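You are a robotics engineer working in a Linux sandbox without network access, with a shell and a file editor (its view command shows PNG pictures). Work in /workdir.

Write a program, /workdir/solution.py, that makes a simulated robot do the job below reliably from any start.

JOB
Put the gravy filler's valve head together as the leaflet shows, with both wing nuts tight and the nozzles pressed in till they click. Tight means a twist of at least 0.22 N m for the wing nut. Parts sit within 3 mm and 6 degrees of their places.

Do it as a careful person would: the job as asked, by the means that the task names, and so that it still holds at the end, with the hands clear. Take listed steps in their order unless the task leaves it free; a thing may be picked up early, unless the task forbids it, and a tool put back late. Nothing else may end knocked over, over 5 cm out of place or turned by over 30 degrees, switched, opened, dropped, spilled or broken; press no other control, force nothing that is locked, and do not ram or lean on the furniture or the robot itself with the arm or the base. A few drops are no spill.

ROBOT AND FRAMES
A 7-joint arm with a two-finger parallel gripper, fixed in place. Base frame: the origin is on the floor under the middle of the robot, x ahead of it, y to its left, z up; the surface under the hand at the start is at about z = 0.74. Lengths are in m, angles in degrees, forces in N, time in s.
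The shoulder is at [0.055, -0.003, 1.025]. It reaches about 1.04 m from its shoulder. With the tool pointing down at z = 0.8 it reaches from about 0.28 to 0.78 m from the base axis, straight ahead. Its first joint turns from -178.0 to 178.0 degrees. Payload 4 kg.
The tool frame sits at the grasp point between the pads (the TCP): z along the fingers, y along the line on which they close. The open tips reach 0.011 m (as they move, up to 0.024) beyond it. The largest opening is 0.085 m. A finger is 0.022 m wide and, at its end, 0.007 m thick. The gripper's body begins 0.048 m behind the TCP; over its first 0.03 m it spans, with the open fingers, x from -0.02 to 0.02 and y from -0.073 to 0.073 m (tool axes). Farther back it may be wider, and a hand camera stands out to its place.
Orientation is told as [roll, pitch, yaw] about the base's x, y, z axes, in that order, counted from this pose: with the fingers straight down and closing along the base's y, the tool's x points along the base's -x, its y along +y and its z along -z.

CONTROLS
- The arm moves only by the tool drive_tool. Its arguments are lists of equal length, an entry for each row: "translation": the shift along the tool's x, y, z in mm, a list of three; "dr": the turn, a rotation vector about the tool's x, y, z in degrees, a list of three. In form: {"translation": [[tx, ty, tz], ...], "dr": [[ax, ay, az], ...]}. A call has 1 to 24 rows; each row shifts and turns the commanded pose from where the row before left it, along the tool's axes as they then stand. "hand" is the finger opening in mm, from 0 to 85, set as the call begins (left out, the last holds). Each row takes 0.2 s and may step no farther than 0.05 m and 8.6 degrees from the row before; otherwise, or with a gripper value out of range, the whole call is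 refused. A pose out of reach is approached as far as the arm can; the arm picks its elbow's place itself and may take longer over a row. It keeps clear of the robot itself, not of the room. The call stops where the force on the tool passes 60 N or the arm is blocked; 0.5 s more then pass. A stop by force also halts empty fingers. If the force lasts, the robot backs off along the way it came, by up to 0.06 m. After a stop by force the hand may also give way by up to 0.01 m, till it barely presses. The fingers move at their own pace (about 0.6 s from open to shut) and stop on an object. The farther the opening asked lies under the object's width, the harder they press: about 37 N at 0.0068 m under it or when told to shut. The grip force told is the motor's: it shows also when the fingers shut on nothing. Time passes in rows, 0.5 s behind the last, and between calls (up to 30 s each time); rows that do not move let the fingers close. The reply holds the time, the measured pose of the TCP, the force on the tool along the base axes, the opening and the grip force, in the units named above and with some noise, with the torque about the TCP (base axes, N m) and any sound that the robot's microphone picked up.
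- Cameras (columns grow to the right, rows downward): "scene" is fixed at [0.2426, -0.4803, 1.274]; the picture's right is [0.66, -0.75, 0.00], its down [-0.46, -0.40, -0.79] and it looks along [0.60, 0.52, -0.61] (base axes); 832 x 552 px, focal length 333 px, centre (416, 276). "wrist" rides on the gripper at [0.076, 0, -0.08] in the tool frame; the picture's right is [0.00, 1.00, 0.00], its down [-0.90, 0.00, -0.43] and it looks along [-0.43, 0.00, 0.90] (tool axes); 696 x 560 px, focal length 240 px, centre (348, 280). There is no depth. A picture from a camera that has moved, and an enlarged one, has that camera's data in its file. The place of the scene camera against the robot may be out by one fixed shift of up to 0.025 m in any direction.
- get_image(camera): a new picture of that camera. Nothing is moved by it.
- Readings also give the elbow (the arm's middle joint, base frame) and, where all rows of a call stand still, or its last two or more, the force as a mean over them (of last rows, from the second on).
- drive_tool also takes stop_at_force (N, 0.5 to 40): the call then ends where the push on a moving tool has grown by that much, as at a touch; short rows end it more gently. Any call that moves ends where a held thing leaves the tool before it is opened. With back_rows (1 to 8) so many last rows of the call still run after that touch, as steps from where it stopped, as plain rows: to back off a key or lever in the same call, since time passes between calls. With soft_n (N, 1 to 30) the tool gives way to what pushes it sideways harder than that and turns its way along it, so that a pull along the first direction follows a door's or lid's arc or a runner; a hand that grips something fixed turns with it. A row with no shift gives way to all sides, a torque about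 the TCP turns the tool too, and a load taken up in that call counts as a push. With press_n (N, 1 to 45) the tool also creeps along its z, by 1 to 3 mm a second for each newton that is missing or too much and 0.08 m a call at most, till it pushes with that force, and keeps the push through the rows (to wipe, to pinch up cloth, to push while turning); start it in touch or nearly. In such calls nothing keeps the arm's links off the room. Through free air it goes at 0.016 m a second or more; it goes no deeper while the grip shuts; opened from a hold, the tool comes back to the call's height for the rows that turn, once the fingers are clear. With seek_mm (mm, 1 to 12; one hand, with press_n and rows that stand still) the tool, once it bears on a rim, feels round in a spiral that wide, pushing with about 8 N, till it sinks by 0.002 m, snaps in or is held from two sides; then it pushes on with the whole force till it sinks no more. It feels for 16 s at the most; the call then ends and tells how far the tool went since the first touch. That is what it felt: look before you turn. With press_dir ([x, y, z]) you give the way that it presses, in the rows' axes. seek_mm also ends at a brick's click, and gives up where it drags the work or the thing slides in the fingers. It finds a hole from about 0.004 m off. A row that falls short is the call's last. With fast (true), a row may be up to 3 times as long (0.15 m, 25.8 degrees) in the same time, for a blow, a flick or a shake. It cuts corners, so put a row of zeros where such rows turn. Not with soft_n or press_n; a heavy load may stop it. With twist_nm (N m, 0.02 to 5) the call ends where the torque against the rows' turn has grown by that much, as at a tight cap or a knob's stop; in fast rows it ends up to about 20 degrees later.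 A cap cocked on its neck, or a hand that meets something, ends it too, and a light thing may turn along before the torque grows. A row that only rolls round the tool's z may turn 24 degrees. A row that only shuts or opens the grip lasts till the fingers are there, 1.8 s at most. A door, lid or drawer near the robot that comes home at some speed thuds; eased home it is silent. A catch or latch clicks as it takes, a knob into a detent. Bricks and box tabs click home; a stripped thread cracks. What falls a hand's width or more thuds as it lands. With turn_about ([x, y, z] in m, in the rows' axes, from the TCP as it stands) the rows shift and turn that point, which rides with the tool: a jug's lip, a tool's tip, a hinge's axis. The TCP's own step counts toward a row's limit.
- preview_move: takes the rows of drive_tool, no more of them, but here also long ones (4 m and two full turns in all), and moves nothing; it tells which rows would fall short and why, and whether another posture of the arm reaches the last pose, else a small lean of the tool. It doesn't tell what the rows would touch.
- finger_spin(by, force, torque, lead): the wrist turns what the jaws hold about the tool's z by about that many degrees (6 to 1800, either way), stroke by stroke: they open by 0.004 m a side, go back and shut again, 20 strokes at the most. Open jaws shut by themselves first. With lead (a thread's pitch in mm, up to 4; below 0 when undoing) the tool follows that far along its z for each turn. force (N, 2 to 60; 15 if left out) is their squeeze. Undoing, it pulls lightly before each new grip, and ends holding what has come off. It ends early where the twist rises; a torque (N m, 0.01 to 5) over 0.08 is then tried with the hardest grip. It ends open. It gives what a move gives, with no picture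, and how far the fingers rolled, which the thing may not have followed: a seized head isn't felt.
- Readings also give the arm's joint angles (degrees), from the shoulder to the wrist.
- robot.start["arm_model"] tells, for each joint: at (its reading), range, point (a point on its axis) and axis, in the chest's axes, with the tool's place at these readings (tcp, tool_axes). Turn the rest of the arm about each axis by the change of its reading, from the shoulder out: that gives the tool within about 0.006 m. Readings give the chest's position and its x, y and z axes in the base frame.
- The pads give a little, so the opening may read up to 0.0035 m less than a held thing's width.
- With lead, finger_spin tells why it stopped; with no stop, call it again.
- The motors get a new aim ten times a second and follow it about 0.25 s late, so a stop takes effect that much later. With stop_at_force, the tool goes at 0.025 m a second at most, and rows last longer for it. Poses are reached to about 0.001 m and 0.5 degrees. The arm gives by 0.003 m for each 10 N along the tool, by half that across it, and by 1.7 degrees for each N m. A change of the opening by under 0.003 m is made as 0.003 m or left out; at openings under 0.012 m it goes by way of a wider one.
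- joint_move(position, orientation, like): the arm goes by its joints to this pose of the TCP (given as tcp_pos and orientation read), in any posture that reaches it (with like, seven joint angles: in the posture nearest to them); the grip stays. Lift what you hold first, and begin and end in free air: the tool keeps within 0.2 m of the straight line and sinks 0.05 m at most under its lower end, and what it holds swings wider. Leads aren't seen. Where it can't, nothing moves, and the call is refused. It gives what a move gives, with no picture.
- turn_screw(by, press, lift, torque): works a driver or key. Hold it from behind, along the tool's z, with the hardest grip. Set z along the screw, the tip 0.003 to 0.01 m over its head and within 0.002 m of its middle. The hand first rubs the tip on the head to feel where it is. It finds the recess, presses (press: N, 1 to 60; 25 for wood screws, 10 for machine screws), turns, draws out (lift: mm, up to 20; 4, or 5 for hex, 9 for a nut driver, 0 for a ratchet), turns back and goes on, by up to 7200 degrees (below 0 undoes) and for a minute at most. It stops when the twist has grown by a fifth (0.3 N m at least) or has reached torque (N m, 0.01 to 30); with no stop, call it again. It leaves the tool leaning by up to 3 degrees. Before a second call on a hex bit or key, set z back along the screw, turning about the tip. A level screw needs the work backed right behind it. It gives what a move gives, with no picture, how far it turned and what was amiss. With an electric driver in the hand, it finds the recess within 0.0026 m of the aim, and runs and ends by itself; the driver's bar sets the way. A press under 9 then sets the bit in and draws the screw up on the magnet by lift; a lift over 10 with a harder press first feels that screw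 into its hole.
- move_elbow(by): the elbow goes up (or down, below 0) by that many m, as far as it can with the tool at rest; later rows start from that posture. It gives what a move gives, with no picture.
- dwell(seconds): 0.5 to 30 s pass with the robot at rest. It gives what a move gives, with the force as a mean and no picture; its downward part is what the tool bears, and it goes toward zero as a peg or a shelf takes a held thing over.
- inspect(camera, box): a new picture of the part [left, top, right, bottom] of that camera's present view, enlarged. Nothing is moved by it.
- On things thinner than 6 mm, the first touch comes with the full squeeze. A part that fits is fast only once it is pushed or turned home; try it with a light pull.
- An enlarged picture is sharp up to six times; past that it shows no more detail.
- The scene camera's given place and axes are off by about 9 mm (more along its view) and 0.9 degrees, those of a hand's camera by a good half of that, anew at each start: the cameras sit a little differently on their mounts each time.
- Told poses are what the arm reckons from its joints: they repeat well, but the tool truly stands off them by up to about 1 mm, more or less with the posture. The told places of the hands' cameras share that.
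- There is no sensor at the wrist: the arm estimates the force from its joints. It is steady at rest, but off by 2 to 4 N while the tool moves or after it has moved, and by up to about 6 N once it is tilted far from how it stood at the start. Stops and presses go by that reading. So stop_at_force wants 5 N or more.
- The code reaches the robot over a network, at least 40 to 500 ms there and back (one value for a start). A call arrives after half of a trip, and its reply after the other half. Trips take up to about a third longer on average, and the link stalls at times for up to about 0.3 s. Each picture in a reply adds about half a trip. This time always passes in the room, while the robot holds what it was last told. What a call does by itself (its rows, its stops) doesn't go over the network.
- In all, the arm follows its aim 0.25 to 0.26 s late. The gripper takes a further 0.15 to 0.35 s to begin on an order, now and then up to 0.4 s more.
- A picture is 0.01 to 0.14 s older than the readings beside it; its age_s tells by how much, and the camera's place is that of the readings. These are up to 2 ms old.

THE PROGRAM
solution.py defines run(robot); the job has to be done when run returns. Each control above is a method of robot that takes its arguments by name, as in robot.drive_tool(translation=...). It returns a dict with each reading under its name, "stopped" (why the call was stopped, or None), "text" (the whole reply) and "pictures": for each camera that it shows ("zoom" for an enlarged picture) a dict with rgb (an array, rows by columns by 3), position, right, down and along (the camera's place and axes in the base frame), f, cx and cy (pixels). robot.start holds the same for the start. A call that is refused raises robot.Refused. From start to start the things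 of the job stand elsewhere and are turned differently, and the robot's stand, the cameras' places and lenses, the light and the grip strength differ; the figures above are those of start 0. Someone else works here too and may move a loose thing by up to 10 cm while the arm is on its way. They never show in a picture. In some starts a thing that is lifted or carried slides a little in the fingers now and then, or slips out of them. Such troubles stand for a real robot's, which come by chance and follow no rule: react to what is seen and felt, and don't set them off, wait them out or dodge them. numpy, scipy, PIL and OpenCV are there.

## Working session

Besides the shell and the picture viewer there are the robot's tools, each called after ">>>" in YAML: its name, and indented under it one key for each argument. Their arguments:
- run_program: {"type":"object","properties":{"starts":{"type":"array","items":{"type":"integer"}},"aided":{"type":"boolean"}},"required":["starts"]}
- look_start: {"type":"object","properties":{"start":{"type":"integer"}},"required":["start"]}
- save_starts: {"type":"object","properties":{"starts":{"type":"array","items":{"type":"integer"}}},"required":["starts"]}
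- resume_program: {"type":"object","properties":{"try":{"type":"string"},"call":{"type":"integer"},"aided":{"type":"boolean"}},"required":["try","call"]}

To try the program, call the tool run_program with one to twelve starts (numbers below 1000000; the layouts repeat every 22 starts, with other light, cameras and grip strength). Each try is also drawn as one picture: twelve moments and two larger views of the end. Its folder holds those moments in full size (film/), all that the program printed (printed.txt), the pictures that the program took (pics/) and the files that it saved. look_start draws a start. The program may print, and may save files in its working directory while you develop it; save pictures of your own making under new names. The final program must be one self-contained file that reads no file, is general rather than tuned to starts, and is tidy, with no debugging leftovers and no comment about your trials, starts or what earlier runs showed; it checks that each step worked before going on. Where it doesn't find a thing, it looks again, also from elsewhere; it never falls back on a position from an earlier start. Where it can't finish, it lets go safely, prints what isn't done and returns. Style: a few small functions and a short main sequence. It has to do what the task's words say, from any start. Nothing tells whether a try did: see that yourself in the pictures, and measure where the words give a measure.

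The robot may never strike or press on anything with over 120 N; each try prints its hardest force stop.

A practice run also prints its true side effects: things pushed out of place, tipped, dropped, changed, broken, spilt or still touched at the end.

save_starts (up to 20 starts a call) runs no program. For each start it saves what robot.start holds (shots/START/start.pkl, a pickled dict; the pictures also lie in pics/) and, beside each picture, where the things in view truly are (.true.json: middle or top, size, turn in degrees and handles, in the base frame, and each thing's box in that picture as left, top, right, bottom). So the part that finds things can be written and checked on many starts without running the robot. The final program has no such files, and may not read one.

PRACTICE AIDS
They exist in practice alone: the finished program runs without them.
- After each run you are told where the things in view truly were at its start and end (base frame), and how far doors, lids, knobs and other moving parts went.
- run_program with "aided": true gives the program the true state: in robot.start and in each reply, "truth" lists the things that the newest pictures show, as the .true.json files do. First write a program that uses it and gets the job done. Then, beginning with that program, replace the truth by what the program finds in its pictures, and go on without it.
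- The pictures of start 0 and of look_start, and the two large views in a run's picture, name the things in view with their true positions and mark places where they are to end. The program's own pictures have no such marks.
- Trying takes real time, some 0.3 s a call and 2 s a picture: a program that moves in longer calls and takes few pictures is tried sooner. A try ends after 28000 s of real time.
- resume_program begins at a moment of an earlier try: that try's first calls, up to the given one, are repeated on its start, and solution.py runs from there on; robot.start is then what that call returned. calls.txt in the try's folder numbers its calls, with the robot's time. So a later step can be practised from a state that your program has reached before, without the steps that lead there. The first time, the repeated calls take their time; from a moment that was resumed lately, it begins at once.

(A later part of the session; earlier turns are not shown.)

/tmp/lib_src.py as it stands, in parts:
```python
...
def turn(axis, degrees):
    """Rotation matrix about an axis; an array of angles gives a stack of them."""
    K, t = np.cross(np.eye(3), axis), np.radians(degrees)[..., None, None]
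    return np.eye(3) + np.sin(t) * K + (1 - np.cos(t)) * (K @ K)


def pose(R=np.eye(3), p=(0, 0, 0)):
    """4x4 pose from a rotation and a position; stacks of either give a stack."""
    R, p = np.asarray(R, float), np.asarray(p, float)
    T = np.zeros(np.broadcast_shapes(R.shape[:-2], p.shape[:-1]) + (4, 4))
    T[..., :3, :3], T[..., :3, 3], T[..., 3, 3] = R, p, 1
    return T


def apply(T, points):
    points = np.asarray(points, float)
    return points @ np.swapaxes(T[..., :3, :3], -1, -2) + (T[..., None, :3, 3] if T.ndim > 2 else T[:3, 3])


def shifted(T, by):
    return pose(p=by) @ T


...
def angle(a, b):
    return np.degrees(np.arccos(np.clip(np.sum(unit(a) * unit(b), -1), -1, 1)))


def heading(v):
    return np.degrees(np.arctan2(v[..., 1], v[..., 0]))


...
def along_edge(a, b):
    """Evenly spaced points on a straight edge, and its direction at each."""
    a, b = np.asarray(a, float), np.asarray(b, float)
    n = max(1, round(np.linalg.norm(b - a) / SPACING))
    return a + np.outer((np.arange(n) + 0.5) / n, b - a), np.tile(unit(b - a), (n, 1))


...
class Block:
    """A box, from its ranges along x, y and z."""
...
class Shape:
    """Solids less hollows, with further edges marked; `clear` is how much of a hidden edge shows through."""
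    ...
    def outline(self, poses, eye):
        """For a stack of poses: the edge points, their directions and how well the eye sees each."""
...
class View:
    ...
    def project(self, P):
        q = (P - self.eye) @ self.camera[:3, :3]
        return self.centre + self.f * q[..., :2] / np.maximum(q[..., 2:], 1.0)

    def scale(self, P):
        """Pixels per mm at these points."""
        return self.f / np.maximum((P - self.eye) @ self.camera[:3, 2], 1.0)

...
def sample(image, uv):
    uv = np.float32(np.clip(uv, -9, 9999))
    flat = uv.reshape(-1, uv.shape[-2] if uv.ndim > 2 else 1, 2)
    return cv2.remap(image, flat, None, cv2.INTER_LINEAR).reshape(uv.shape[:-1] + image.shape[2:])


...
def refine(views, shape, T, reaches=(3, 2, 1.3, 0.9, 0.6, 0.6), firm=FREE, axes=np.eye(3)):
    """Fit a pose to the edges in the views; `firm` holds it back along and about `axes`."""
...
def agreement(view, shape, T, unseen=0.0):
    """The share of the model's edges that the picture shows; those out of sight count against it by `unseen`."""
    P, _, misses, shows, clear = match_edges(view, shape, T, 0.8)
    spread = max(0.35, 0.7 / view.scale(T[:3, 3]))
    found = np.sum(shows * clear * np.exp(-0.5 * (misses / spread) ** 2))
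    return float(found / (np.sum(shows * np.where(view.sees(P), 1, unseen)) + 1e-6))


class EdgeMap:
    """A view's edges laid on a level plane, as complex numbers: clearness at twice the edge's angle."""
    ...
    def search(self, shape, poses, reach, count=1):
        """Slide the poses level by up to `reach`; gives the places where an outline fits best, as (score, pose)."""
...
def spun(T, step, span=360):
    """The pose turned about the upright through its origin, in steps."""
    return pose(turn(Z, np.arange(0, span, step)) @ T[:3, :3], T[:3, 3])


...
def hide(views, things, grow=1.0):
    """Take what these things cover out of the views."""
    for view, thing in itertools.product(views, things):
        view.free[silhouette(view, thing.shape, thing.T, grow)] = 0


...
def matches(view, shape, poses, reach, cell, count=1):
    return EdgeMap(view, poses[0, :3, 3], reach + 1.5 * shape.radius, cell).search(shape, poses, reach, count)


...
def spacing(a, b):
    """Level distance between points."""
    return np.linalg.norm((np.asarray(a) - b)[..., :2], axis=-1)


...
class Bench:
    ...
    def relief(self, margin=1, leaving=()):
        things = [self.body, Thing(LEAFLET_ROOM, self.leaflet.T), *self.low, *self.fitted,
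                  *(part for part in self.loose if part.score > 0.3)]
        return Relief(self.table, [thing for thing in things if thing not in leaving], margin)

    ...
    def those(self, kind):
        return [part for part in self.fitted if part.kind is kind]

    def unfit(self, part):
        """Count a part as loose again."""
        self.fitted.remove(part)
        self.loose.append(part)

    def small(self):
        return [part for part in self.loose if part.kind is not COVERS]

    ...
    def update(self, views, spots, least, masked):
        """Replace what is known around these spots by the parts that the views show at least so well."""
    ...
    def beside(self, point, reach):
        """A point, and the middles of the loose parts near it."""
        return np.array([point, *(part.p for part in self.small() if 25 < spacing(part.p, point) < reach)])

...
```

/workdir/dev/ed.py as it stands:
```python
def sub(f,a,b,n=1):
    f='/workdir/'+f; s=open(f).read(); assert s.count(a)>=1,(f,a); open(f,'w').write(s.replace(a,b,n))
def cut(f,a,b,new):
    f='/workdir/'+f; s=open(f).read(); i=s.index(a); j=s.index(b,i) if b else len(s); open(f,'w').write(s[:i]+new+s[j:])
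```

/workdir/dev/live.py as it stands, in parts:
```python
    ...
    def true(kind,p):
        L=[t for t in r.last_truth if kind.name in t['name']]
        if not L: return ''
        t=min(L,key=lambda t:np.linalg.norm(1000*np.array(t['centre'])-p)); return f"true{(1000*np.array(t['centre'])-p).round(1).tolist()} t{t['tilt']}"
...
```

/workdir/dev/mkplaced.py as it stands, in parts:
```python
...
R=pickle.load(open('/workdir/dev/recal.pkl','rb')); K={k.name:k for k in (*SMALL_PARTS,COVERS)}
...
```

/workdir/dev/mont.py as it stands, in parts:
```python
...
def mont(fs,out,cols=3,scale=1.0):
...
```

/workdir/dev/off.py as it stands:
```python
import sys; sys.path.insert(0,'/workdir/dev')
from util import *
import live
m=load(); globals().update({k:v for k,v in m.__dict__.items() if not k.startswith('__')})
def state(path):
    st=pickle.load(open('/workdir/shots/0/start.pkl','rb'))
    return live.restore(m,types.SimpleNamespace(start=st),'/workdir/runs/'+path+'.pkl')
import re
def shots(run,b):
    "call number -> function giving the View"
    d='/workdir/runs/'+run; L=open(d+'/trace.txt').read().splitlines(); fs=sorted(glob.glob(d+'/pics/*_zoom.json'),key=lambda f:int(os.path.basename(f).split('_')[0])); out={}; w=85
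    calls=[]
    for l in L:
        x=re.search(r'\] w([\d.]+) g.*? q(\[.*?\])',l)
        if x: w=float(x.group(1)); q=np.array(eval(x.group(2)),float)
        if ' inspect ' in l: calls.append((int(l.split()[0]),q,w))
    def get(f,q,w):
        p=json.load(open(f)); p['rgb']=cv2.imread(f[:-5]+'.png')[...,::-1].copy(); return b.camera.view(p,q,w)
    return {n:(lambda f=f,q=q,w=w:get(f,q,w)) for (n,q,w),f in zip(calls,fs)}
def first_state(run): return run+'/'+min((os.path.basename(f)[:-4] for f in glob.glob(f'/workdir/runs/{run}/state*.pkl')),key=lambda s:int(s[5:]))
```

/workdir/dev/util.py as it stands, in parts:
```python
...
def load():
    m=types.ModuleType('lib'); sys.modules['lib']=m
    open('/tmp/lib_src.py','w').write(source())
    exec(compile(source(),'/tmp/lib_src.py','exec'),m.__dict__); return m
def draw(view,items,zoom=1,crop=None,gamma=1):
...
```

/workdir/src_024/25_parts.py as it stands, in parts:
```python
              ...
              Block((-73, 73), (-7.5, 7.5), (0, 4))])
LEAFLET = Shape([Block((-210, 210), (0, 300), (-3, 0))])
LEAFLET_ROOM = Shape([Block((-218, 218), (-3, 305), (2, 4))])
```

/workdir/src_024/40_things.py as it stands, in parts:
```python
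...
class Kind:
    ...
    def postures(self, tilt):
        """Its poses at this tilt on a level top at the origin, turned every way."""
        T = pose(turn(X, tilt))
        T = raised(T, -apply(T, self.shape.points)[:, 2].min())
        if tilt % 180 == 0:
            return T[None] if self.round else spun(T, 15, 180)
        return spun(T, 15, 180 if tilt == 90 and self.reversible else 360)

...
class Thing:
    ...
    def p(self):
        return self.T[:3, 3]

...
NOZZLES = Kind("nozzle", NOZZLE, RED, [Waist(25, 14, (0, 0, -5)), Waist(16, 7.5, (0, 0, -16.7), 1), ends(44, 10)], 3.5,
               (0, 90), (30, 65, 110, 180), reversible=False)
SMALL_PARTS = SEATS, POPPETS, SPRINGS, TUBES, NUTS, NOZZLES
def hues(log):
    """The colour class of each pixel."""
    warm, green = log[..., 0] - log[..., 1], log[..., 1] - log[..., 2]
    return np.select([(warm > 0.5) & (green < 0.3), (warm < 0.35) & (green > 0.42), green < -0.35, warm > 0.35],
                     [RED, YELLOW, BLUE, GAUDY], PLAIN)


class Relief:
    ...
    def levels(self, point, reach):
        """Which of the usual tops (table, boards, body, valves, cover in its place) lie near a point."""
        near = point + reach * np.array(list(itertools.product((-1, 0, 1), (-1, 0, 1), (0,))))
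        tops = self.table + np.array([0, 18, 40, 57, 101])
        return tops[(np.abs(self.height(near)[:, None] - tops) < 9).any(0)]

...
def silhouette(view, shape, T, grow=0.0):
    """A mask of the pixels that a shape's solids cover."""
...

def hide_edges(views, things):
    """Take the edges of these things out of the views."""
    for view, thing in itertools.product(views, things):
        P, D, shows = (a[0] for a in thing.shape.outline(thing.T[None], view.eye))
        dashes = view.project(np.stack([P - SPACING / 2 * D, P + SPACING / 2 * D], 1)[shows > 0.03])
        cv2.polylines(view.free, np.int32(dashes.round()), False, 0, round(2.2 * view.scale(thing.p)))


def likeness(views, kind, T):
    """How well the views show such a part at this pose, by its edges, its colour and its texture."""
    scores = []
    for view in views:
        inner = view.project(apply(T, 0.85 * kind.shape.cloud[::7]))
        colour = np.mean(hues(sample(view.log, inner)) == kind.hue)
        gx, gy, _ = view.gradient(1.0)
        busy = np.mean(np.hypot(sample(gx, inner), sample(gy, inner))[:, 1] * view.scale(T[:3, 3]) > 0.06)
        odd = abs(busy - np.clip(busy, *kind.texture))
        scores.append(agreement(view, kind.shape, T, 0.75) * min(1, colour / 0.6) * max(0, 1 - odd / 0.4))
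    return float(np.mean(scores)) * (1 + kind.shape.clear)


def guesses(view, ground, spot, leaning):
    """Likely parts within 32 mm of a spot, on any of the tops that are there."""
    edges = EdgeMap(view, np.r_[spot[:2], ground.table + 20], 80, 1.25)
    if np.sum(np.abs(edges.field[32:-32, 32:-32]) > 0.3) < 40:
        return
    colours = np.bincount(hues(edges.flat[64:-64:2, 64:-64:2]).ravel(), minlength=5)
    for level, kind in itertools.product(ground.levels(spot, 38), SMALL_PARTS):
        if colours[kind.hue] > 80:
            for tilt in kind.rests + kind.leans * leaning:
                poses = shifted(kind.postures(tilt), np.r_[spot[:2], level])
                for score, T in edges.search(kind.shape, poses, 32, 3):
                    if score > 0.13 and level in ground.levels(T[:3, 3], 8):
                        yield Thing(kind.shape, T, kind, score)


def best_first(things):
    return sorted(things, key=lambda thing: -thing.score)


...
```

```bash
cd /workdir && python - <<'EOF'
exec(open('dev/ed.py').read())
cut('src/40_things.py','def hide_edges(views, things):','def likeness','''def hide_edges(views, things):
    """Take the edges of these things out of the views; each thing covers those listed before it."""
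    for view in views:
        edges = np.zeros(view.free.shape, np.uint8)
        for thing in things:
            if not thing.shape.clear:
                edges[silhouette(view, thing.shape, thing.T)] = 0
            P, D, shows = (a[0] for a in thing.shape.outline(thing.T[None], view.eye))
            dashes = view.project(np.stack([P - SPACING / 2 * D, P + SPACING / 2 * D], 1)[shows > 0.03])
            cv2.polylines(edges, np.int32(dashes.round()), False, 1, round(2.2 * view.scale(thing.p)))
        view.free[edges > 0] = 0


''')
EOF
cat > dev/t_look.py <<'EOF'
from mkplaced import *
def full(run,n):
    "state before call n, recalibrated"
    f=max((os.path.basename(f)[:-4] for f in glob.glob(f'/workdir/runs/{run}/state*.pkl') if int(os.path.basename(f)[5:-4])<=n),key=lambda s:int(s[5:]))
    b=state(run+'/'+f); r=[v for k,v in R.items() if k.split('_')[1]==run.split('_')[1]]
    if r and not b.arm.offsets.any():
        r=r[0]; M=r['body']@inv(b.body.T); b.camera.error,b.arm.offsets,b.table=r['error'],r['offsets'],r['body'][2,3]
        for t in (b.body,b.leaflet,*b.low,*b.fitted,*b.loose): t.T=M@t.T
    return b
def shade(v,items,**k):
    im=draw(v,items,**k); return np.where(v.free[...,None]>0,im,im//2)
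if __name__=='__main__':
    run='024_start57'; b=full(run,1760); S=shots(run,b); ks=[k for k in sorted(S) if k>1757][:2]; print(ks)
    views=[S[k]() for k in ks]; p=[x for x in b.loose if x.kind is NOZZLES]; print([x.p for x in p],[x.p for x in b.those(NOZZLES)])
    b.unfit(b.those(NOZZLES)[-1])
    b.update(views,b.beside(p[0].p,70),0.2,False)
    print([(q.kind.name,round(q.score,2),q.p.round(),round(angle(q.T[:3,2],Z))) for q in b.loose if spacing(q.p,b.body.p)<120])
    mont([shade(v,[(q.shape,q.T) for q in b.loose]) for v in views],'/workdir/pics/m1.png',2,1)
EOF
cd dev && OMP_NUM_THREADS=1 python t_look.py
```

```text
[1760, 1763]
[array([550.02,  -6.06, 860.69])] [array([549.98, 105.94, 860.69]), array([550.  ,  49.94, 860.69])]
[('nozzle', 0.36, array([539.,  68., 858.]), 70), ('nozzle', 0.33, array([536.,  28., 854.]), 90)]
```

View /workdir/pics/m1.png

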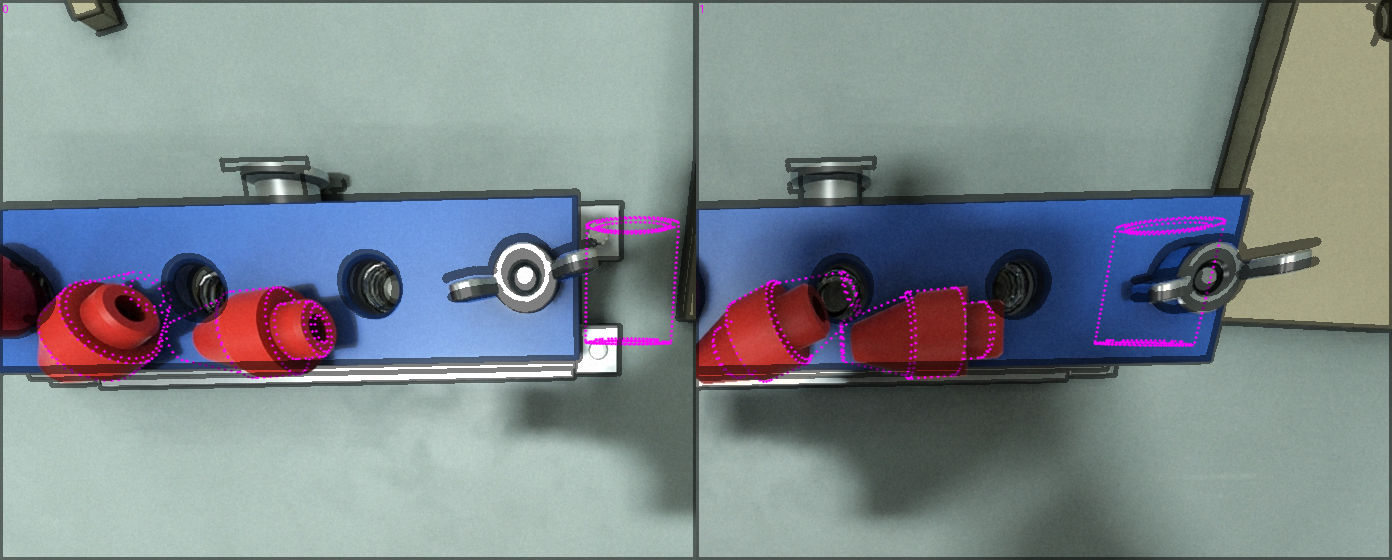

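```bash
cd /workdir && python - <<'EOF'
exec(open('dev/ed.py').read())
cut('src/40_things.py','def guesses(view, ground, spot, leaning):','def best_first','''def guesses(view, ground, spot, leaning):
    """Likely parts within 32 mm of a spot, on any of the tops that are there."""
    for level in ground.levels(spot, 38):
        edges = EdgeMap(view, np.r_[spot[:2], level + 15], 80, 1.25)
        colours = np.bincount(hues(edges.flat[64:-64:2, 64:-64:2]).ravel(), minlength=5)
        if np.sum(np.abs(edges.field[32:-32, 32:-32]) > 0.3) < 40:
            continue
        for kind in (kind for kind in SMALL_PARTS if colours[kind.hue] > 80):
            for tilt in kind.rests + kind.leans * leaning:
                poses = shifted(kind.postures(tilt), np.r_[spot[:2], level])
                for score, T in edges.search(kind.shape, poses, 32, 3):
                    if score > 0.13 and level in ground.levels(T[:3, 3], 8):
                        yield Thing(kind.shape, T, kind, score)


''')
EOF
cat >> dev/t_look.py <<'EOF'
    g=b.relief(leaving=b.small())
    for v in views:
        for q in distinct(x for s in b.beside(p[0].p,70) for x in guesses(v,g,s,True)):
            if q.kind is NOZZLES:
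                T=refine(views,q.shape,q.T); print(round(q.score,2),q.p,round(angle(q.T[:3,2],Z)),'->',T[:3,3],round(angle(T[:3,2],Z)),round(likeness(views,NOZZLES,T),2))
EOF
cd dev && OMP_NUM_THREADS=1 python t_look.py
```

```text
[1760, 1763]
[array([550.02,  -6.06, 860.69])] [array([549.98, 105.94, 860.69]), array([550.  ,  49.94, 860.69])]
[('nozzle', 0.57, array([536.,  77., 854.]), 109), ('nozzle', 0.54, array([536.,  25., 854.]), 109)]
0.46 [536.38  15.02 858.08] 65 -> [536.43  15.05 857.53] 68 0.37
0.44 [536.1   25.58 854.54] 110 -> [535.81  24.75 854.28] 109 0.64
0.43 [540.59  55.89 864.04] 30 -> [539.57  56.48 862.57] 30 0.27
0.42 [536.86   5.91 864.04] 30 -> [537.12   7.04 862.91] 32 0.24
0.38 [537.07  19.7  854.18] 90 -> [536.33  18.92 855.32] 92 0.31
0.37 [535.63   1.14 863.69] 180 -> [534.89   2.51 864.21] 174 0.16
0.34 [533.27  28.58 854.18] 90 -> [533.89  27.97 855.62] 92 0.31
0.4 [535.8   24.78 854.54] 110 -> [535.81  24.74 854.28] 109 0.63
0.14 [533.4   45.16 863.69] 180 -> [533.39  44.33 864.63] 179 0.16
0.14 [532.07  -3.67 864.04] 30 -> [533.09  -3.59 861.64] 27 0.06
```

```bash
cd /workdir/runs && sed -n '2,3p;128,150p' 024_start59/log.txt | cut -c1-700; grep -c . 024_start59/log.txt; python - <<'EOF'
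import pickle,glob,numpy as np
for f in sorted(glob.glob('/workdir/runs/024_start59/state*.pkl'),key=lambda s:int(s.split('state')[1][:-4]))[:24]:
    D=pickle.load(open(f,'rb')); print(f[-13:],[(T[:3,3].round().astype(int).tolist(),round(s,2)) for n,T,s in D['loose'] if 'tube' in n])
EOF
ls 024_start59/v*find.jpg | sed -n '14,24p'
```

```text
c31 body [548.75, -48.65, 741.17] -89.97 12s
c115 bench 49s [0.76, 0.86, 0.84, 1.0, 0.71] [('val', 0.7), ('val', 0.66), ('val', 0.62), ('pop', 0.56), ('pop', 0.54), ('pop', 0.48), ('pop', 0.35), ('pop', 0.34), ('pop', 0.32), ('pop', 0.29), ('pop', 0.28), ('pop', 0.28), ('pop', 0.27), ('spr', 0.71), ('spr', 0.71), ('spr', 0.54), ('spr', 0.48), ('sig', 0.85), ('sig', 0.63), ('sig', 0.52), ('sig', 0.43), ('sig', 0.4), ('sig', 0.38), ('sig', 0.34), ('sig', 0.34), ('sig', 0.33), ('sig', 0.33), ('sig', 0.31), ('sig', 0.28), ('sig', 0.27), ('sig', 0.26), ('sig', 0.26), ('win', 0.62), ('win', 0.56), ('win', 0.37), ('win', 0.35), ('win', 0.33), ('win', 0.32), ('win', 0.31), ('win', 0.3), ('win', 0.3), ('win', 0.27), ('noz', 0.63), ('noz', 0.52)
c618  placed True agree 0.57 [-0.0, 0.2, -0.0] true[-0.7, -0.4, -0.8] t0
c618  REVIEWED 9
c624 FIND sight tube [548.0, -225.0, 761.0] t 90 s 0.79 true[0.4, -2.1, -1.2] t90 3s
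c624  plan w 40 tilts 45 45 open 52 52 cost 0.94 0.56 to [549.0, 7.0, 806.0] 0 1s
c632  take True agree 0.27 moved [0.22, -0.23, 0.0] w 39.5
c641    scores first 0.39 nominal 0.32 best 0.32
c641  hand True agree 0.32 d [0.0, -0.6, 0.2] pitch 0.5 true [29.7, 15.7, -12.5]
c644  insert True [-0.0, -0.6, -0.7] [2.3, -3.5, 7.3] SEEK
c649  placed True agree 0.46 [-0.6, 0.2, -0.1] true[0.3, -0.4, -0.7] t0
c655 FIND sight tube [730.0, -517.0, 766.0] t 0 s 0.69 true[0.9, -2.5, -0.7] t0 3s
c655  plan w 40 tilts 23 22 open 52 52 cost 0.63 0.14 to [549.0, -49.0, 806.0] 0 0s
c663  take True agree 0.66 moved [0.27, -0.28, -0.01] w 39.5
c671    scores first 0.54 nominal 0.55 best 0.55
c671  hand True agree 0.55 d [0.5, -0.8, 0.9] pitch -0.1 true [23.4, 15.6, -20.2]
c674  insert True [2.0, -0.2, 1.2] [1.1, 1.6, 4.4] SEEK
c679  placed True agree 0.66 [0.4, 0.5, -0.1] true[2.3, -0.4, -0.7] t0
c679 PROBE sight tube
c682  placed True agree 0.33 [0.2, 0.3, -0.0] true[2.3, -0.4, -0.7] t0
c688   relook []
c700 FIND sight tube [840.0, 51.0, 761.0] t 90 s 0.43 true[-290.6, -43.5, 43.8] t0 30s
c700  plan w 40 tilts 33 60 open 52 48 cost 1.42 1.5 to [549.0, -105.0, 806.0] 0 0s
c704  take False agree 0.14 moved [0.05, -0.02, 0.01] w 52.5
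c710 FIND sight tube [911.0, -147.0, 778.0] t 44 s 0.36 true[-221.0, -274.7, 5.1] t0 8s
231
/state115.pkl [([561, -472, 779], 0.26), ([730, -517, 766], 0.63), ([548, -225, 761], 0.85), ([646, -180, 761], 0.26), ([922, -165, 761], 0.38), ([875, -160, 763], 0.28), ([921, -75, 761], 0.27), ([886, 51, 761], 0.43), ([886, 102, 761], 0.4), ([921, 133, 761], 0.34), ([914, 4, 761], 0.34), ([839, 49, 761], 0.33), ([863, 209, 761], 0.52), ([815, 209, 761], 0.33), ([883, 150, 761], 0.31)]
/state124.pkl [([561, -472, 779], 0.26), ([730, -517, 766], 0.63), ([548, -225, 761], 0.85), ([646, -180, 761], 0.26), ([922, -165, 761], 0.38), ([875, -160, 763], 0.28), ([921, -75, 761], 0.27), ([886, 51, 761], 0.43), ([886, 102, 761], 0.4), ([921, 133, 761], 0.34), ([914, 4, 761], 0.34), ([839, 49, 761], 0.33), ([863, 209, 761], 0.52), ([815, 209, 761], 0.33), ([883, 150, 761], 0.31)]
/state157.pkl [([561, -472, 779], 0.26), ([730, -517, 766], 0.63), ([548, -225, 761], 0.85), ([646, -180, 761], 0.26), ([922, -165, 761], 0.38), ([875, -160, 763], 0.28), ([921, -75, 761], 0.27), ([886, 51, 761], 0.43), ([886, 102, 761], 0.4), ([921, 133, 761], 0.34), ([914, 4, 761], 0.34), ([839, 49, 761], 0.33), ([863, 209, 761], 0.52), ([815, 209, 761], 0.33), ([883, 150, 761], 0.31)]
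/state196.pkl [([561, -472, 779], 0.26), ([730, -517, 766], 0.63), ([548, -225, 761], 0.85), ([646, -180, 761], 0.26), ([922, -165, 761], 0.38), ([875, -160, 763], 0.28), ([921, -75, 761], 0.27), ([886, 51, 761], 0.43), ([886, 102, 761], 0.4), ([921, 133, 761], 0.34), ([914, 4, 761], 0.34), ([839, 49, 761], 0.33), ([863, 209, 761], 0.52), ([815, 209, 761], 0.33), ([883, 150, 761], 0.31)]
/state225.pkl [([561, -472, 779], 0.26), ([730, -517, 766], 0.63), ([548, -225, 761], 0.85), ([646, -180, 761], 0.26), ([922, -165, 761], 0.38), ([875, -160, 763], 0.28), ([921, -75, 761], 0.27), ([886, 51, 761], 0.43), ([886, 102, 761], 0.4), ([921, 133, 761], 0.34), ([914, 4, 761], 0.34), ([839, 49, 761], 0.33), ([863, 209, 761], 0.52), ([815, 209, 761], 0.33), ([883, 150, 761], 0.31)]
/state255.pkl [([561, -472, 779], 0.26), ([730, -517, 766], 0.63), ([548, -225, 761], 0.85), ([646, -180, 761], 0.26), ([922, -165, 761], 0.38), ([875, -160, 763], 0.28), ([921, -75, 761], 0.27), ([886, 51, 761], 0.43), ([886, 102, 761], 0.4), ([921, 133, 761], 0.34), ([914, 4, 761], 0.34), ([839, 49, 761], 0.33), ([863, 209, 761], 0.52), ([815, 209, 761], 0.33), ([883, 150, 761], 0.31)]
/state294.pkl [([561, -472, 779], 0.26), ([730, -517, 766], 0.63), ([548, -225, 761], 0.85), ([646, -180, 761], 0.26), ([922, -165, 761], 0.38), ([875, -160, 763], 0.28), ([921, -75, 761], 0.27), ([886, 51, 761], 0.43), ([886, 102, 761], 0.4), ([921, 133, 761], 0.34), ([914, 4, 761], 0.34), ([839, 49, 761], 0.33), ([863, 209, 761], 0.52), ([815, 209, 761], 0.33), ([883, 150, 761], 0.31)]
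/state324.pkl [([561, -472, 779], 0.26), ([730, -517, 766], 0.63), ([548, -225, 761], 0.85), ([646, -180, 761], 0.26), ([922, -165, 761], 0.38), ([875, -160, 763], 0.28), ([921, -75, 761], 0.27), ([886, 51, 761], 0.43), ([886, 102, 761], 0.4), ([921, 133, 761], 0.34), ([914, 4, 761], 0.34), ([839, 49, 761], 0.33), ([863, 209, 761], 0.52), ([815, 209, 761], 0.33), ([883, 150, 761], 0.31)]
/state366.pkl [([561, -472, 779], 0.26), ([730, -517, 766], 0.63), ([548, -225, 761], 0.85), ([646, -180, 761], 0.26), ([922, -165, 761], 0.38), ([875, -160, 763], 0.28), ([921, -75, 761], 0.27), ([886, 51, 761], 0.43), ([886, 102, 761], 0.4), ([921, 133, 761], 0.34), ([914, 4, 761], 0.34), ([839, 49, 761], 0.33), ([863, 209, 761], 0.52), ([815, 209, 761], 0.33), ([883, 150, 761], 0.31)]
/state381.pkl [([561, -472, 779], 0.26), ([730, -517, 766], 0.63), ([548, -225, 761], 0.85), ([646, -180, 761], 0.26), ([922, -165, 761], 0.38), ([875, -160, 763], 0.28), ([921, -75, 761], 0.27), ([886, 51, 761], 0.43), ([886, 102, 761], 0.4), ([921, 133, 761], 0.34), ([914, 4, 761], 0.34), ([839, 49, 761], 0.33), ([863, 209, 761], 0.52), ([815, 209, 761], 0.33), ([883, 150, 761], 0.31)]
/state422.pkl [([561, -472, 779], 0.26), ([730, -517, 766], 0.63), ([548, -225, 761], 0.85), ([646, -180, 761], 0.26), ([922, -165, 761], 0.38), ([875, -160, 763], 0.28), ([921, -75, 761], 0.27), ([886, 51, 761], 0.43), ([886, 102, 761], 0.4), ([921, 133, 761], 0.34), ([914, 4, 761], 0.34), ([839, 49, 761], 0.33), ([863, 209, 761], 0.52), ([815, 209, 761], 0.33), ([883, 150, 761], 0.31)]
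/state462.pkl [([561, -472, 779], 0.26), ([730, -517, 766], 0.63), ([548, -225, 761], 0.85), ([646, -180, 761], 0.26), ([922, -165, 761], 0.38), ([875, -160, 763], 0.28), ([921, -75, 761], 0.27), ([886, 51, 761], 0.43), ([886, 102, 761], 0.4), ([921, 133, 761], 0.34), ([914, 4, 761], 0.34), ([839, 49, 761], 0.33), ([863, 209, 761], 0.52), ([815, 209, 761], 0.33), ([883, 150, 761], 0.31)]
/state511.pkl [([561, -472, 779], 0.26), ([730, -517, 766], 0.63), ([548, -225, 761], 0.85), ([646, -180, 761], 0.26), ([922, -165, 761], 0.38), ([875, -160, 763], 0.28), ([921, -75, 761], 0.27), ([886, 51, 761], 0.43), ([886, 102, 761], 0.4), ([921, 133, 761], 0.34), ([914, 4, 761], 0.34), ([839, 49, 761], 0.33), ([863, 209, 761], 0.52), ([815, 209, 761], 0.33), ([883, 150, 761], 0.31)]
/state572.pkl [([840, 49, 761], 0.44), ([828, 180, 763], 0.35), ([561, -472, 779], 0.26), ([730, -517, 766], 0.63), ([548, -225, 761], 0.85), ([646, -180, 761], 0.26), ([922, -165, 761], 0.38), ([875, -160, 763], 0.28), ([921, -75, 761], 0.27), ([886, 51, 761], 0.43), ([921, 133, 761], 0.34), ([914, 4, 761], 0.34), ([863, 209, 761], 0.52), ([815, 209, 761], 0.33)]
/state618.pkl [([840, 49, 761], 0.44), ([828, 180, 763], 0.35), ([561, -472, 779], 0.26), ([730, -517, 766], 0.63), ([548, -225, 761], 0.85), ([646, -180, 761], 0.26), ([922, -165, 761], 0.38), ([875, -160, 763], 0.28), ([921, -75, 761], 0.27), ([886, 51, 761], 0.43), ([921, 133, 761], 0.34), ([914, 4, 761], 0.34), ([863, 209, 761], 0.52), ([815, 209, 761], 0.33)]
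/state649.pkl [([840, 49, 761], 0.44), ([828, 180, 763], 0.35), ([561, -472, 779], 0.26), ([730, -517, 766], 0.63), ([646, -180, 761], 0.26), ([922, -165, 761], 0.38), ([875, -160, 763], 0.28), ([921, -75, 761], 0.27), ([886, 51, 761], 0.43), ([921, 133, 761], 0.34), ([914, 4, 761], 0.34), ([863, 209, 761], 0.52), ([815, 209, 761], 0.33)]
/state688.pkl [([840, 49, 761], 0.44), ([828, 180, 763], 0.35), ([561, -472, 779], 0.26), ([646, -180, 761], 0.26), ([922, -165, 761], 0.38), ([875, -160, 763], 0.28), ([921, -75, 761], 0.27), ([886, 51, 761], 0.43), ([921, 133, 761], 0.34), ([914, 4, 761], 0.34), ([863, 209, 761], 0.52), ([815, 209, 761], 0.33)]
/state704.pkl [([840, 51, 761], 0.43), ([561, -472, 779], 0.26), ([646, -180, 761], 0.26), ([922, -165, 761], 0.38), ([875, -160, 763], 0.28), ([921, -75, 761], 0.27), ([921, 133, 761], 0.34), ([914, 4, 761], 0.34)]
/state715.pkl [([911, -147, 778], 0.36), ([840, 51, 761], 0.43), ([561, -472, 779], 0.26), ([646, -180, 761], 0.26), ([921, -75, 761], 0.27), ([921, 133, 761], 0.34), ([914, 4, 761], 0.34)]
/state756.pkl [([854, 48, 761], 0.44), ([911, -147, 778], 0.36)]
/state772.pkl [([860, 50, 761], 0.45)]
/state782.pkl [([862, 50, 761], 0.48)]
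/state792.pkl [([865, 51, 761], 0.48)]
/state802.pkl [([866, 51, 761], 0.47)]
024_start59/v066_find.jpg
024_start59/v073_find.jpg
024_start59/v077_find.jpg
024_start59/v082_find.jpg
024_start59/v084_find.jpg
024_start59/v086_find.jpg
024_start59/v088_find.jpg
024_start59/v090_find.jpg
024_start59/v092_find.jpg
024_start59/v094_find.jpg
024_start59/v096_find.jpg
```

```bash
cd /workdir/dev && cat > t_leaf2.py <<'EOF'
from t_look import *
ims=[]
for run in sys.argv[1:]:
    b=state(first_state(run)); S=shots(run,b); n=int(re.search(r'c(\d+) body',open(f'/workdir/runs/{run}/log.txt').read()).group(1))
    v=S[min(k for k in S if k>n)](); print(run,(inv(b.body.T)@b.leaflet.T)[:3,3],heading((inv(b.body.T)@b.leaflet.T)[:3,0]))
    ims.append(draw(v,[(LEAFLET,b.leaflet.T)]+[(t.shape,t.T,(0,255,255)) for t in b.low[:2]]))
mont(ims,'/workdir/pics/m1.png',3,0.9)
EOF
OMP_NUM_THREADS=1 python t_leaf2.py 024_start{59,50,54,57,60,42}
```

```text
024_start59 [-135.28  389.63    5.  ] 8.029134184117037
024_start50 [-89.41 272.66   5.  ] -2.08300831917504
024_start54 [-78.76 265.1    5.  ] -6.495221999514494
024_start57 [ 96.31 261.65   5.  ] -2.277273509618755
024_start60 [-100.46  275.79    5.  ] -0.5941127444714813
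024_start42 [ -7.01 240.5    5.  ] -0.8572060014498241
```

View /workdir/pics/m1.png

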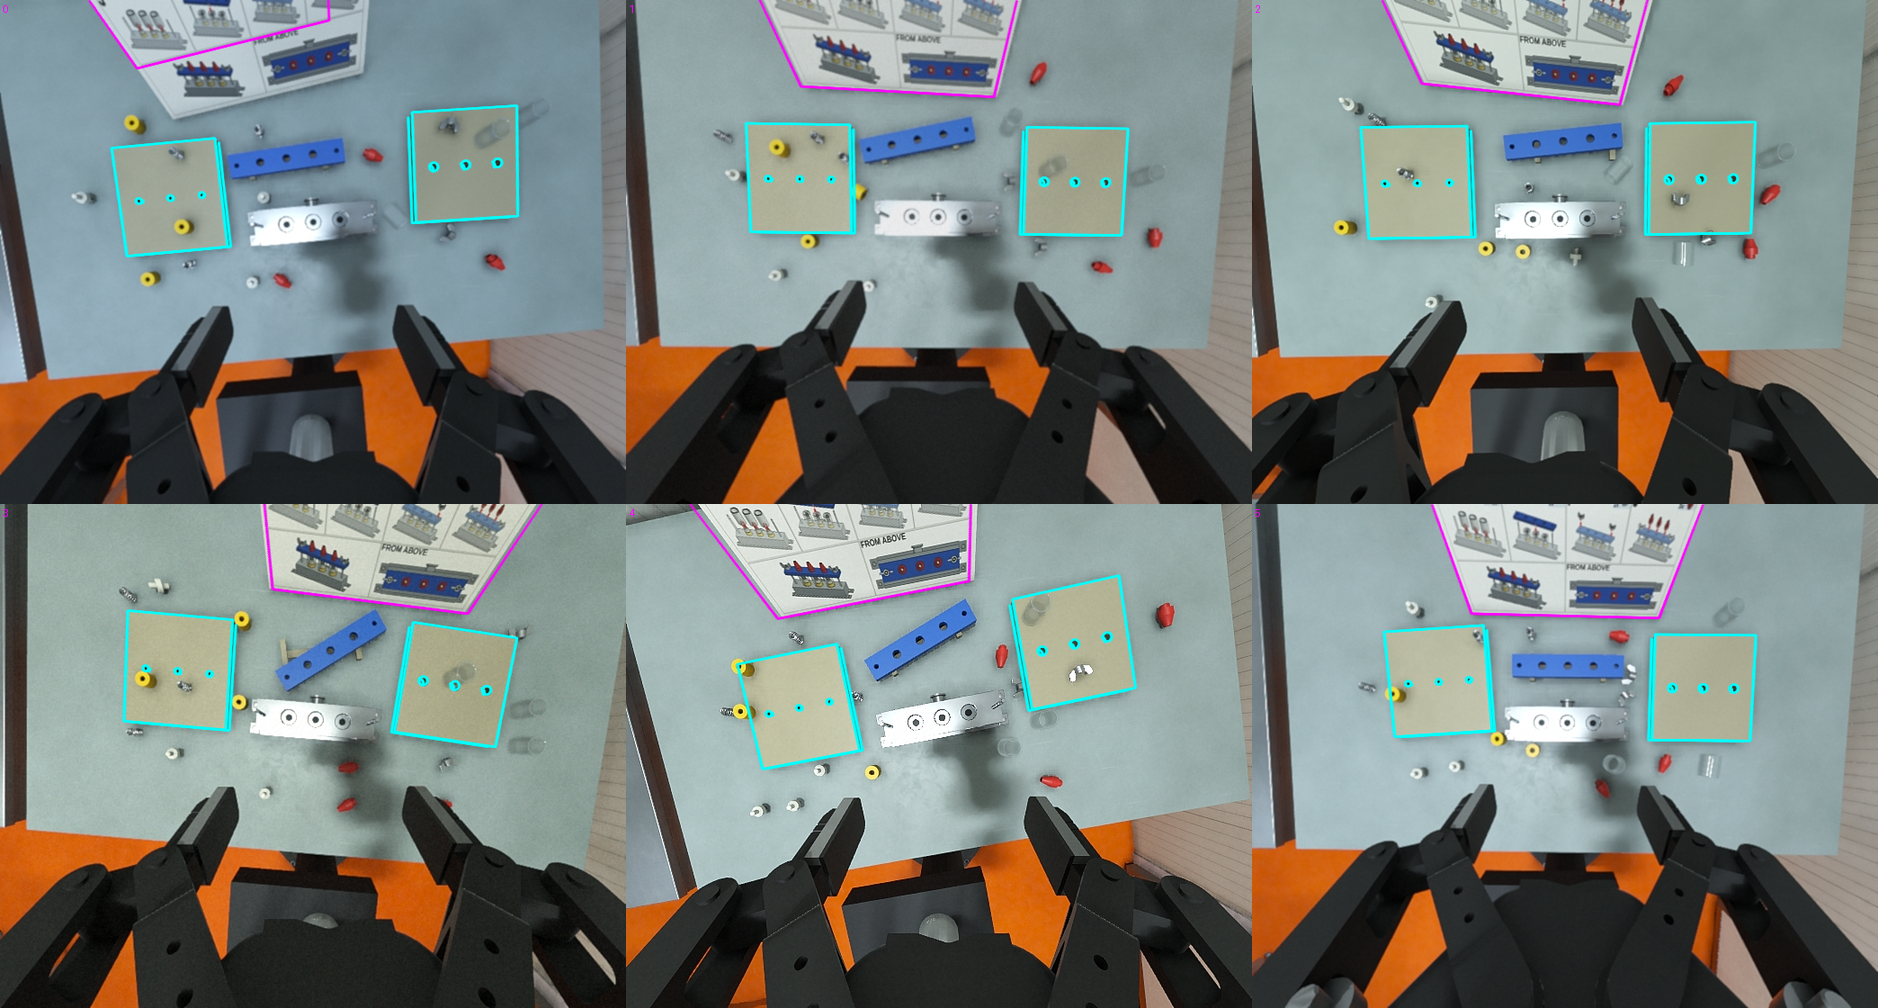

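```bash
cd /workdir/dev && cat > t_leaf3.py <<'EOF'
from t_look import *
ims=[]
for run in ['024_start42','024_start60','024_start57','024_start36']:
    b=state(first_state(run)); S=shots(run,b); n=int(re.search(r'c(\d+) body',open(f'/workdir/runs/{run}/log.txt').read()).group(1))
    v=S[min(k for k in S if k>n)]()
    g=np.stack(np.meshgrid(np.arange(-230,230,0.5),np.arange(310,-20,-0.5)),-1); P=apply(b.leaflet.T,np.concatenate([g,0*g[...,:1]],-1))
    im=sample(v.rgb,v.project(P))
    for y in range(0,301,50): cv2.line(im,(0,(310-y)*2),(25,(310-y)*2),(255,0,255))
    for x in range(-200,201,50): cv2.line(im,((x+230)*2,645),((x+230)*2,660),(255,0,255))
    ims.append(im)
mont(ims,'/workdir/pics/m1.png',2,0.9)
for s in range(22):
    for f in glob.glob(f'/workdir/shots/{s}/pics/*scene.true.json'):
        print(s,[(t['name'],t['centre'],t.get('yaw'),t.get('size')) for t in json.load(open(f))['things'] if 'leaf' in t['name'] or 'card' in t['name']])
EOF
OMP_NUM_THREADS=1 python t_leaf3.py
```

```text
0 []
1 []
2 []
3 []
4 []
5 []
6 []
7 []
8 []
9 []
10 []
11 []
12 []
13 []
14 []
15 []
16 []
17 []
18 []
19 []
20 []
21 []
```

View /workdir/pics/m1.png

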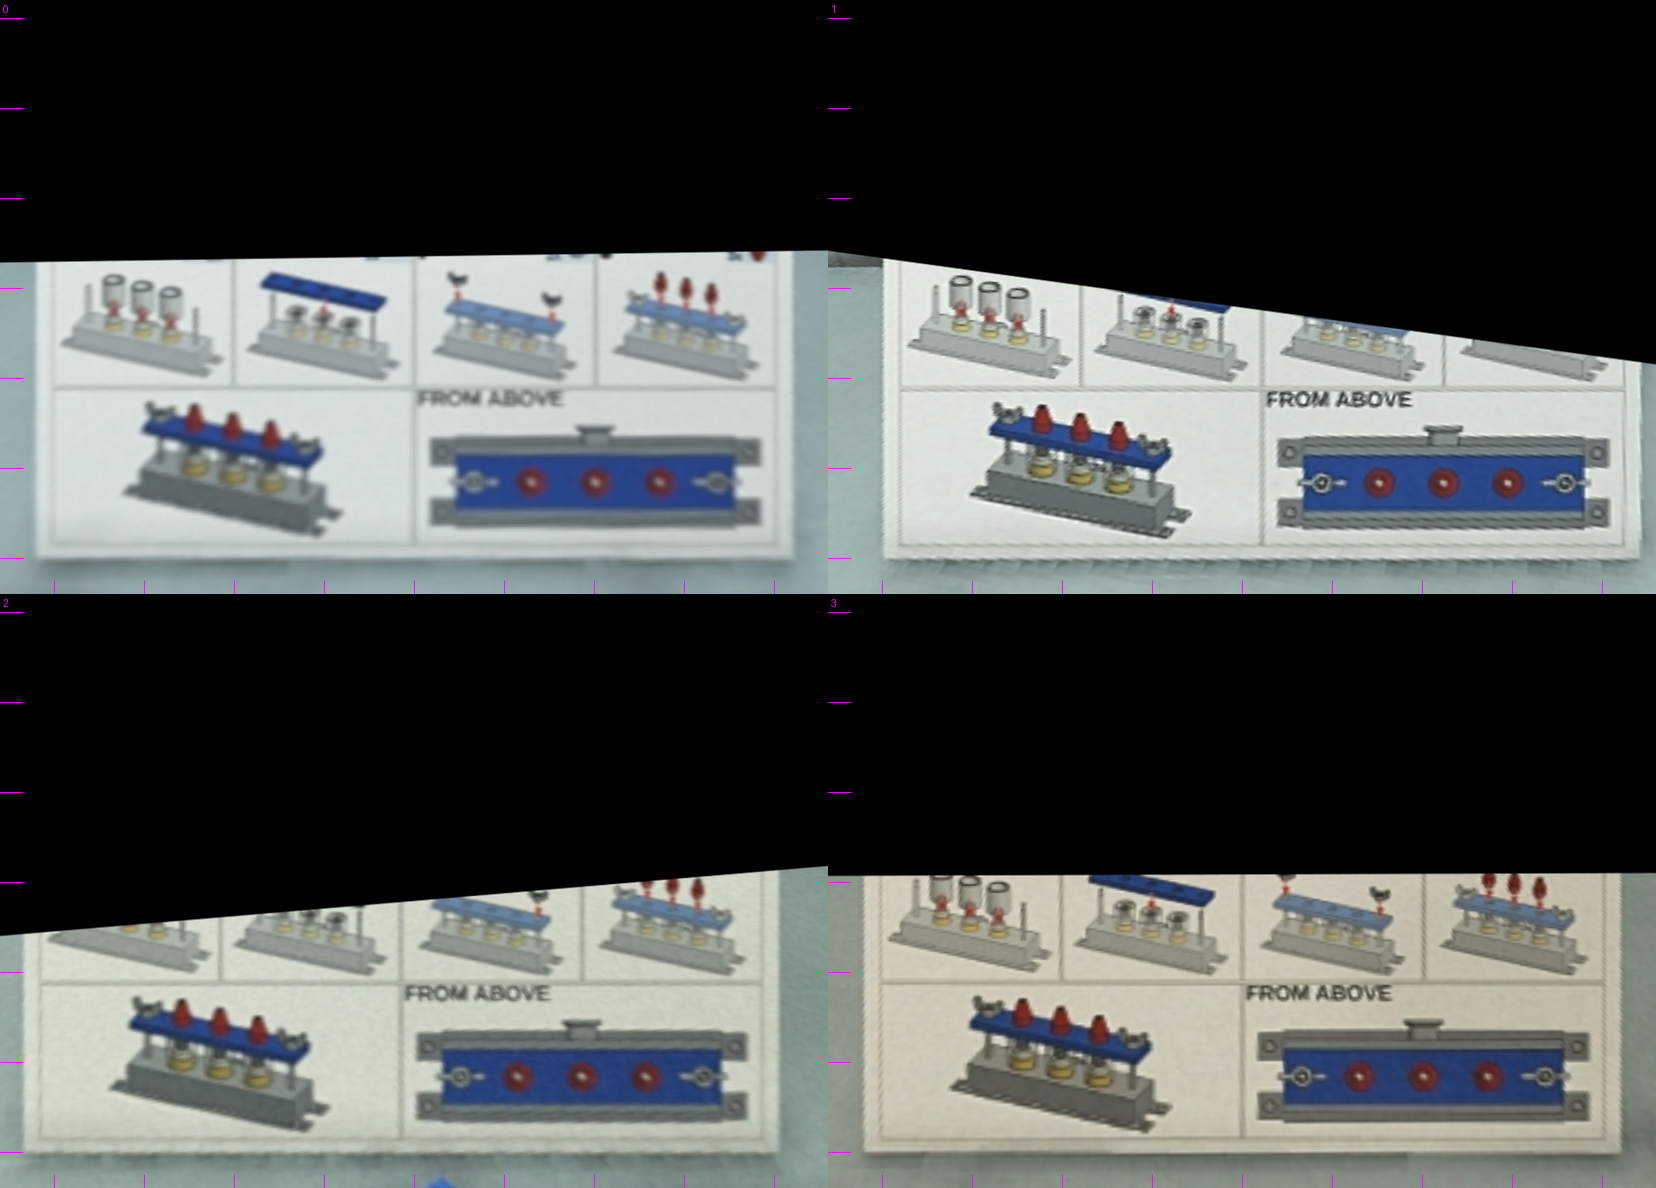

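```bash
cd /workdir && python - <<'EOF'
exec(open('dev/ed.py').read())
sub('src/25_parts.py','''LEAFLET = Shape([Block((-210, 210), (0, 300), (-3, 0))])
''','''LEAFLET = Shape([Block((-210, 210), (0, 300), (-3, 0))],   # with its grid and its drawing from above
                marks=[along_edge((-200, 95, 0), (200, 95, 0)),
                       *(along_edge((x, y, 0), (x, 180, 0)) for x, y in ((-100, 95), (0, 8), (100, 95))),
                       *Block((23, 178), (27, 58), (0, 0)).edges, *Block((15, 186), (17, 67), (0, 0)).edges[::2]])
''')
EOF
cd dev && cat > t_leaf4.py <<'EOF'
from t_look import *
seen=set(); ims=[]
for d in sorted(glob.glob('/workdir/runs/0[12][0-9]_*/log.txt'),reverse=True):
    run=d.split('/')[3]; s=int(run.split('start')[1]); x=re.search(r'c(\d+) body',open(d).read())
    if s in seen or not x: continue
    try: b=state(first_state(run))
    except Exception as e:
        try:
            D=pickle.load(open('/workdir/runs/'+first_state(run)+'.pkl','rb')); b=state(first_state('024_start42')); b.camera.error,b.camera.mount,b.body.T,b.leaflet.T=D['error'],D['mount'],D['body'],D['leaflet']
        except Exception as e: print(run,e); continue
    S=shots(run,b); n=int(x.group(1)); seen.add(s)
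    v=S[min(k for k in S if k>n)](); hide([v],[b.body]); T=b.body.T@pose(turn(X,60),(0,260,5)); span,reach,cell=25,130,2.5
    poses=spun(pose(turn(Z,-span)@T[:3,:3],T[:3,3]),1.5,2*span+1); M=matches(v,LEAFLET,poses,reach,cell,6)
    F=[(round(float(sc),2),refine([v],LEAFLET,T,(2*cell,cell,cell,1.3,0.9),SLIDING)) for sc,T in M]
    F=sorted([(round(agreement(v,LEAFLET,T),2),sc,T) for sc,T in F],key=first,reverse=True); B=F[0][2]; L=inv(b.body.T)@B
    print(run,L[:2,3].round(),round(heading(L[:3,0])),'moved',round(float(gap(B,b.leaflet.T))),[(a,sc,round(float(gap(T,B)))) for a,sc,T in F[:4]],flush=True)
    g=np.stack(np.meshgrid(np.arange(-230,230,1.5),np.arange(170,-20,-1.5)),-1); P=apply(B,np.concatenate([g,0*g[...,:1]],-1)); im=sample(v.rgb,v.project(P)); im[:,153]=(255,0,255); im[113]=(255,0,255); ims.append(im)
mont(ims,'/workdir/pics/m1.png',6,1)
EOF
OMP_NUM_THREADS=1 python t_leaf4.py
```

```text
024_start60 [-97. 276.] -1 moved 4 [(0.66, 0.43, 0), (0.48, 0.23, 91), (0.44, 0.22, 109), (0.25, 0.17, 98)]
024_start59 [-84. 276.] 8 moved 124 [(0.63, 0.48, 0), (0.47, 0.24, 97), (0.43, 0.21, 119), (0.23, 0.22, 31)]
024_start57 [ 96. 262.] -2 moved 0 [(0.66, 0.45, 0), (0.55, 0.29, 49), (0.46, 0.22, 90), (0.43, 0.23, 115)]
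024_start55 [ 46. 263.] -6 moved 0 [(0.72, 0.43, 0), (0.47, 0.28, 58), (0.44, 0.22, 87), (0.4, 0.2, 111)]
024_start54 [-73. 265.] -7 moved 6 [(0.79, 0.5, 0), (0.62, 0.38, 17), (0.47, 0.25, 87), (0.43, 0.25, 112)]
024_start50 [-89. 273.] -2 moved 0 [(0.63, 0.46, 0), (0.5, 0.28, 65), (0.45, 0.25, 89), (0.4, 0.23, 117)]
024_start49 [-67. 271.] 13 moved 0 [(0.76, 0.42, 0), (0.52, 0.21, 92), (0.51, 0.19, 108), (0.45, 0.17, 127)]
024_start47 [ 27. 245.] 0 moved 0 [(0.73, 0.46, 0), (0.4, 0.2, 98), (0.39, 0.22, 94), (0.35, 0.21, 117)]
024_start42 [ -7. 241.] -1 moved 0 [(0.76, 0.6, 0), (0.47, 0.3, 55), (0.41, 0.24, 91), (0.34, 0.22, 117)]
024_start36 [ 13. 260.] 5 moved 0 [(0.77, 0.55, 0), (0.52, 0.3, 49), (0.44, 0.24, 85), (0.41, 0.23, 92)]
024_start31 [ 20. 232.] 3 moved 0 [(0.8, 0.49, 0), (0.45, 0.27, 49), (0.32, 0.22, 62), (0.3, 0.22, 59)]
024_start26 [  3. 248.] -4 moved 0 [(0.79, 0.6, 0), (0.59, 0.38, 23), (0.54, 0.31, 49), (0.5, 0.28, 70)]
023_start46 [-29. 236.] 2 moved 1 [(0.78, 0.5, 0), (0.4, 0.22, 92), (0.33, 0.21, 129), (0.29, 0.19, 57)]
023_start44 [-33. 272.] -1 moved 7 [(0.78, 0.51, 0), (0.41, 0.22, 111), (0.34, 0.16, 57), (0.22, 0.17, 97)]
023_start39 [ 41. 266.] -2 moved 6 [(0.64, 0.48, 0), (0.53, 0.29, 55), (0.4, 0.21, 121), (0.32, 0.17, 81)]
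023_start34 [ 10. 280.] -1 moved 0 [(0.79, 0.48, 0), (0.56, 0.26, 49), (0.43, 0.18, 118), (0.42, 0.21, 99)]
023_start30 [ 89. 237.] 0 moved 4 [(0.71, 0.44, 0), (0.54, 0.29, 55), (0.44, 0.24, 117), (0.36, 0.2, 38)]
023_start29 [ 33. 286.] 5 moved 5 [(0.76, 0.54, 0), (0.31, 0.18, 50), (0.31, 0.18, 79), (0.26, 0.15, 68)]
020_start9 [ 21. 231.] 3 moved 0 [(0.8, 0.46, 0), (0.51, 0.2, 92), (0.32, 0.21, 85), (0.32, 0.2, 61)]
020_start3 [ 27. 246.] 0 moved 0 [(0.81, 0.53, 0), (0.55, 0.29, 48), (0.46, 0.23, 99), (0.45, 0.23, 88)]
020_start11 [ 46. 263.] -6 moved 1 [(0.8, 0.55, 0), (0.46, 0.24, 88), (0.45, 0.25, 112), (0.33, 0.21, 82)]
020_start10 [-79. 265.] -6 moved 5 [(0.63, 0.48, 0), (0.48, 0.28, 63), (0.47, 0.25, 76), (0.44, 0.24, 110)]
020_start1 [-60. 240.] -4 moved 11 [(0.64, 0.43, 0), (0.44, 0.2, 96), (0.35, 0.19, 127), (0.28, 0.21, 46)]
020_start0 [-34. 272.] -1 moved 6 [(0.81, 0.56, 0), (0.46, 0.24, 87), (0.45, 0.25, 92), (0.42, 0.24, 111)]
```

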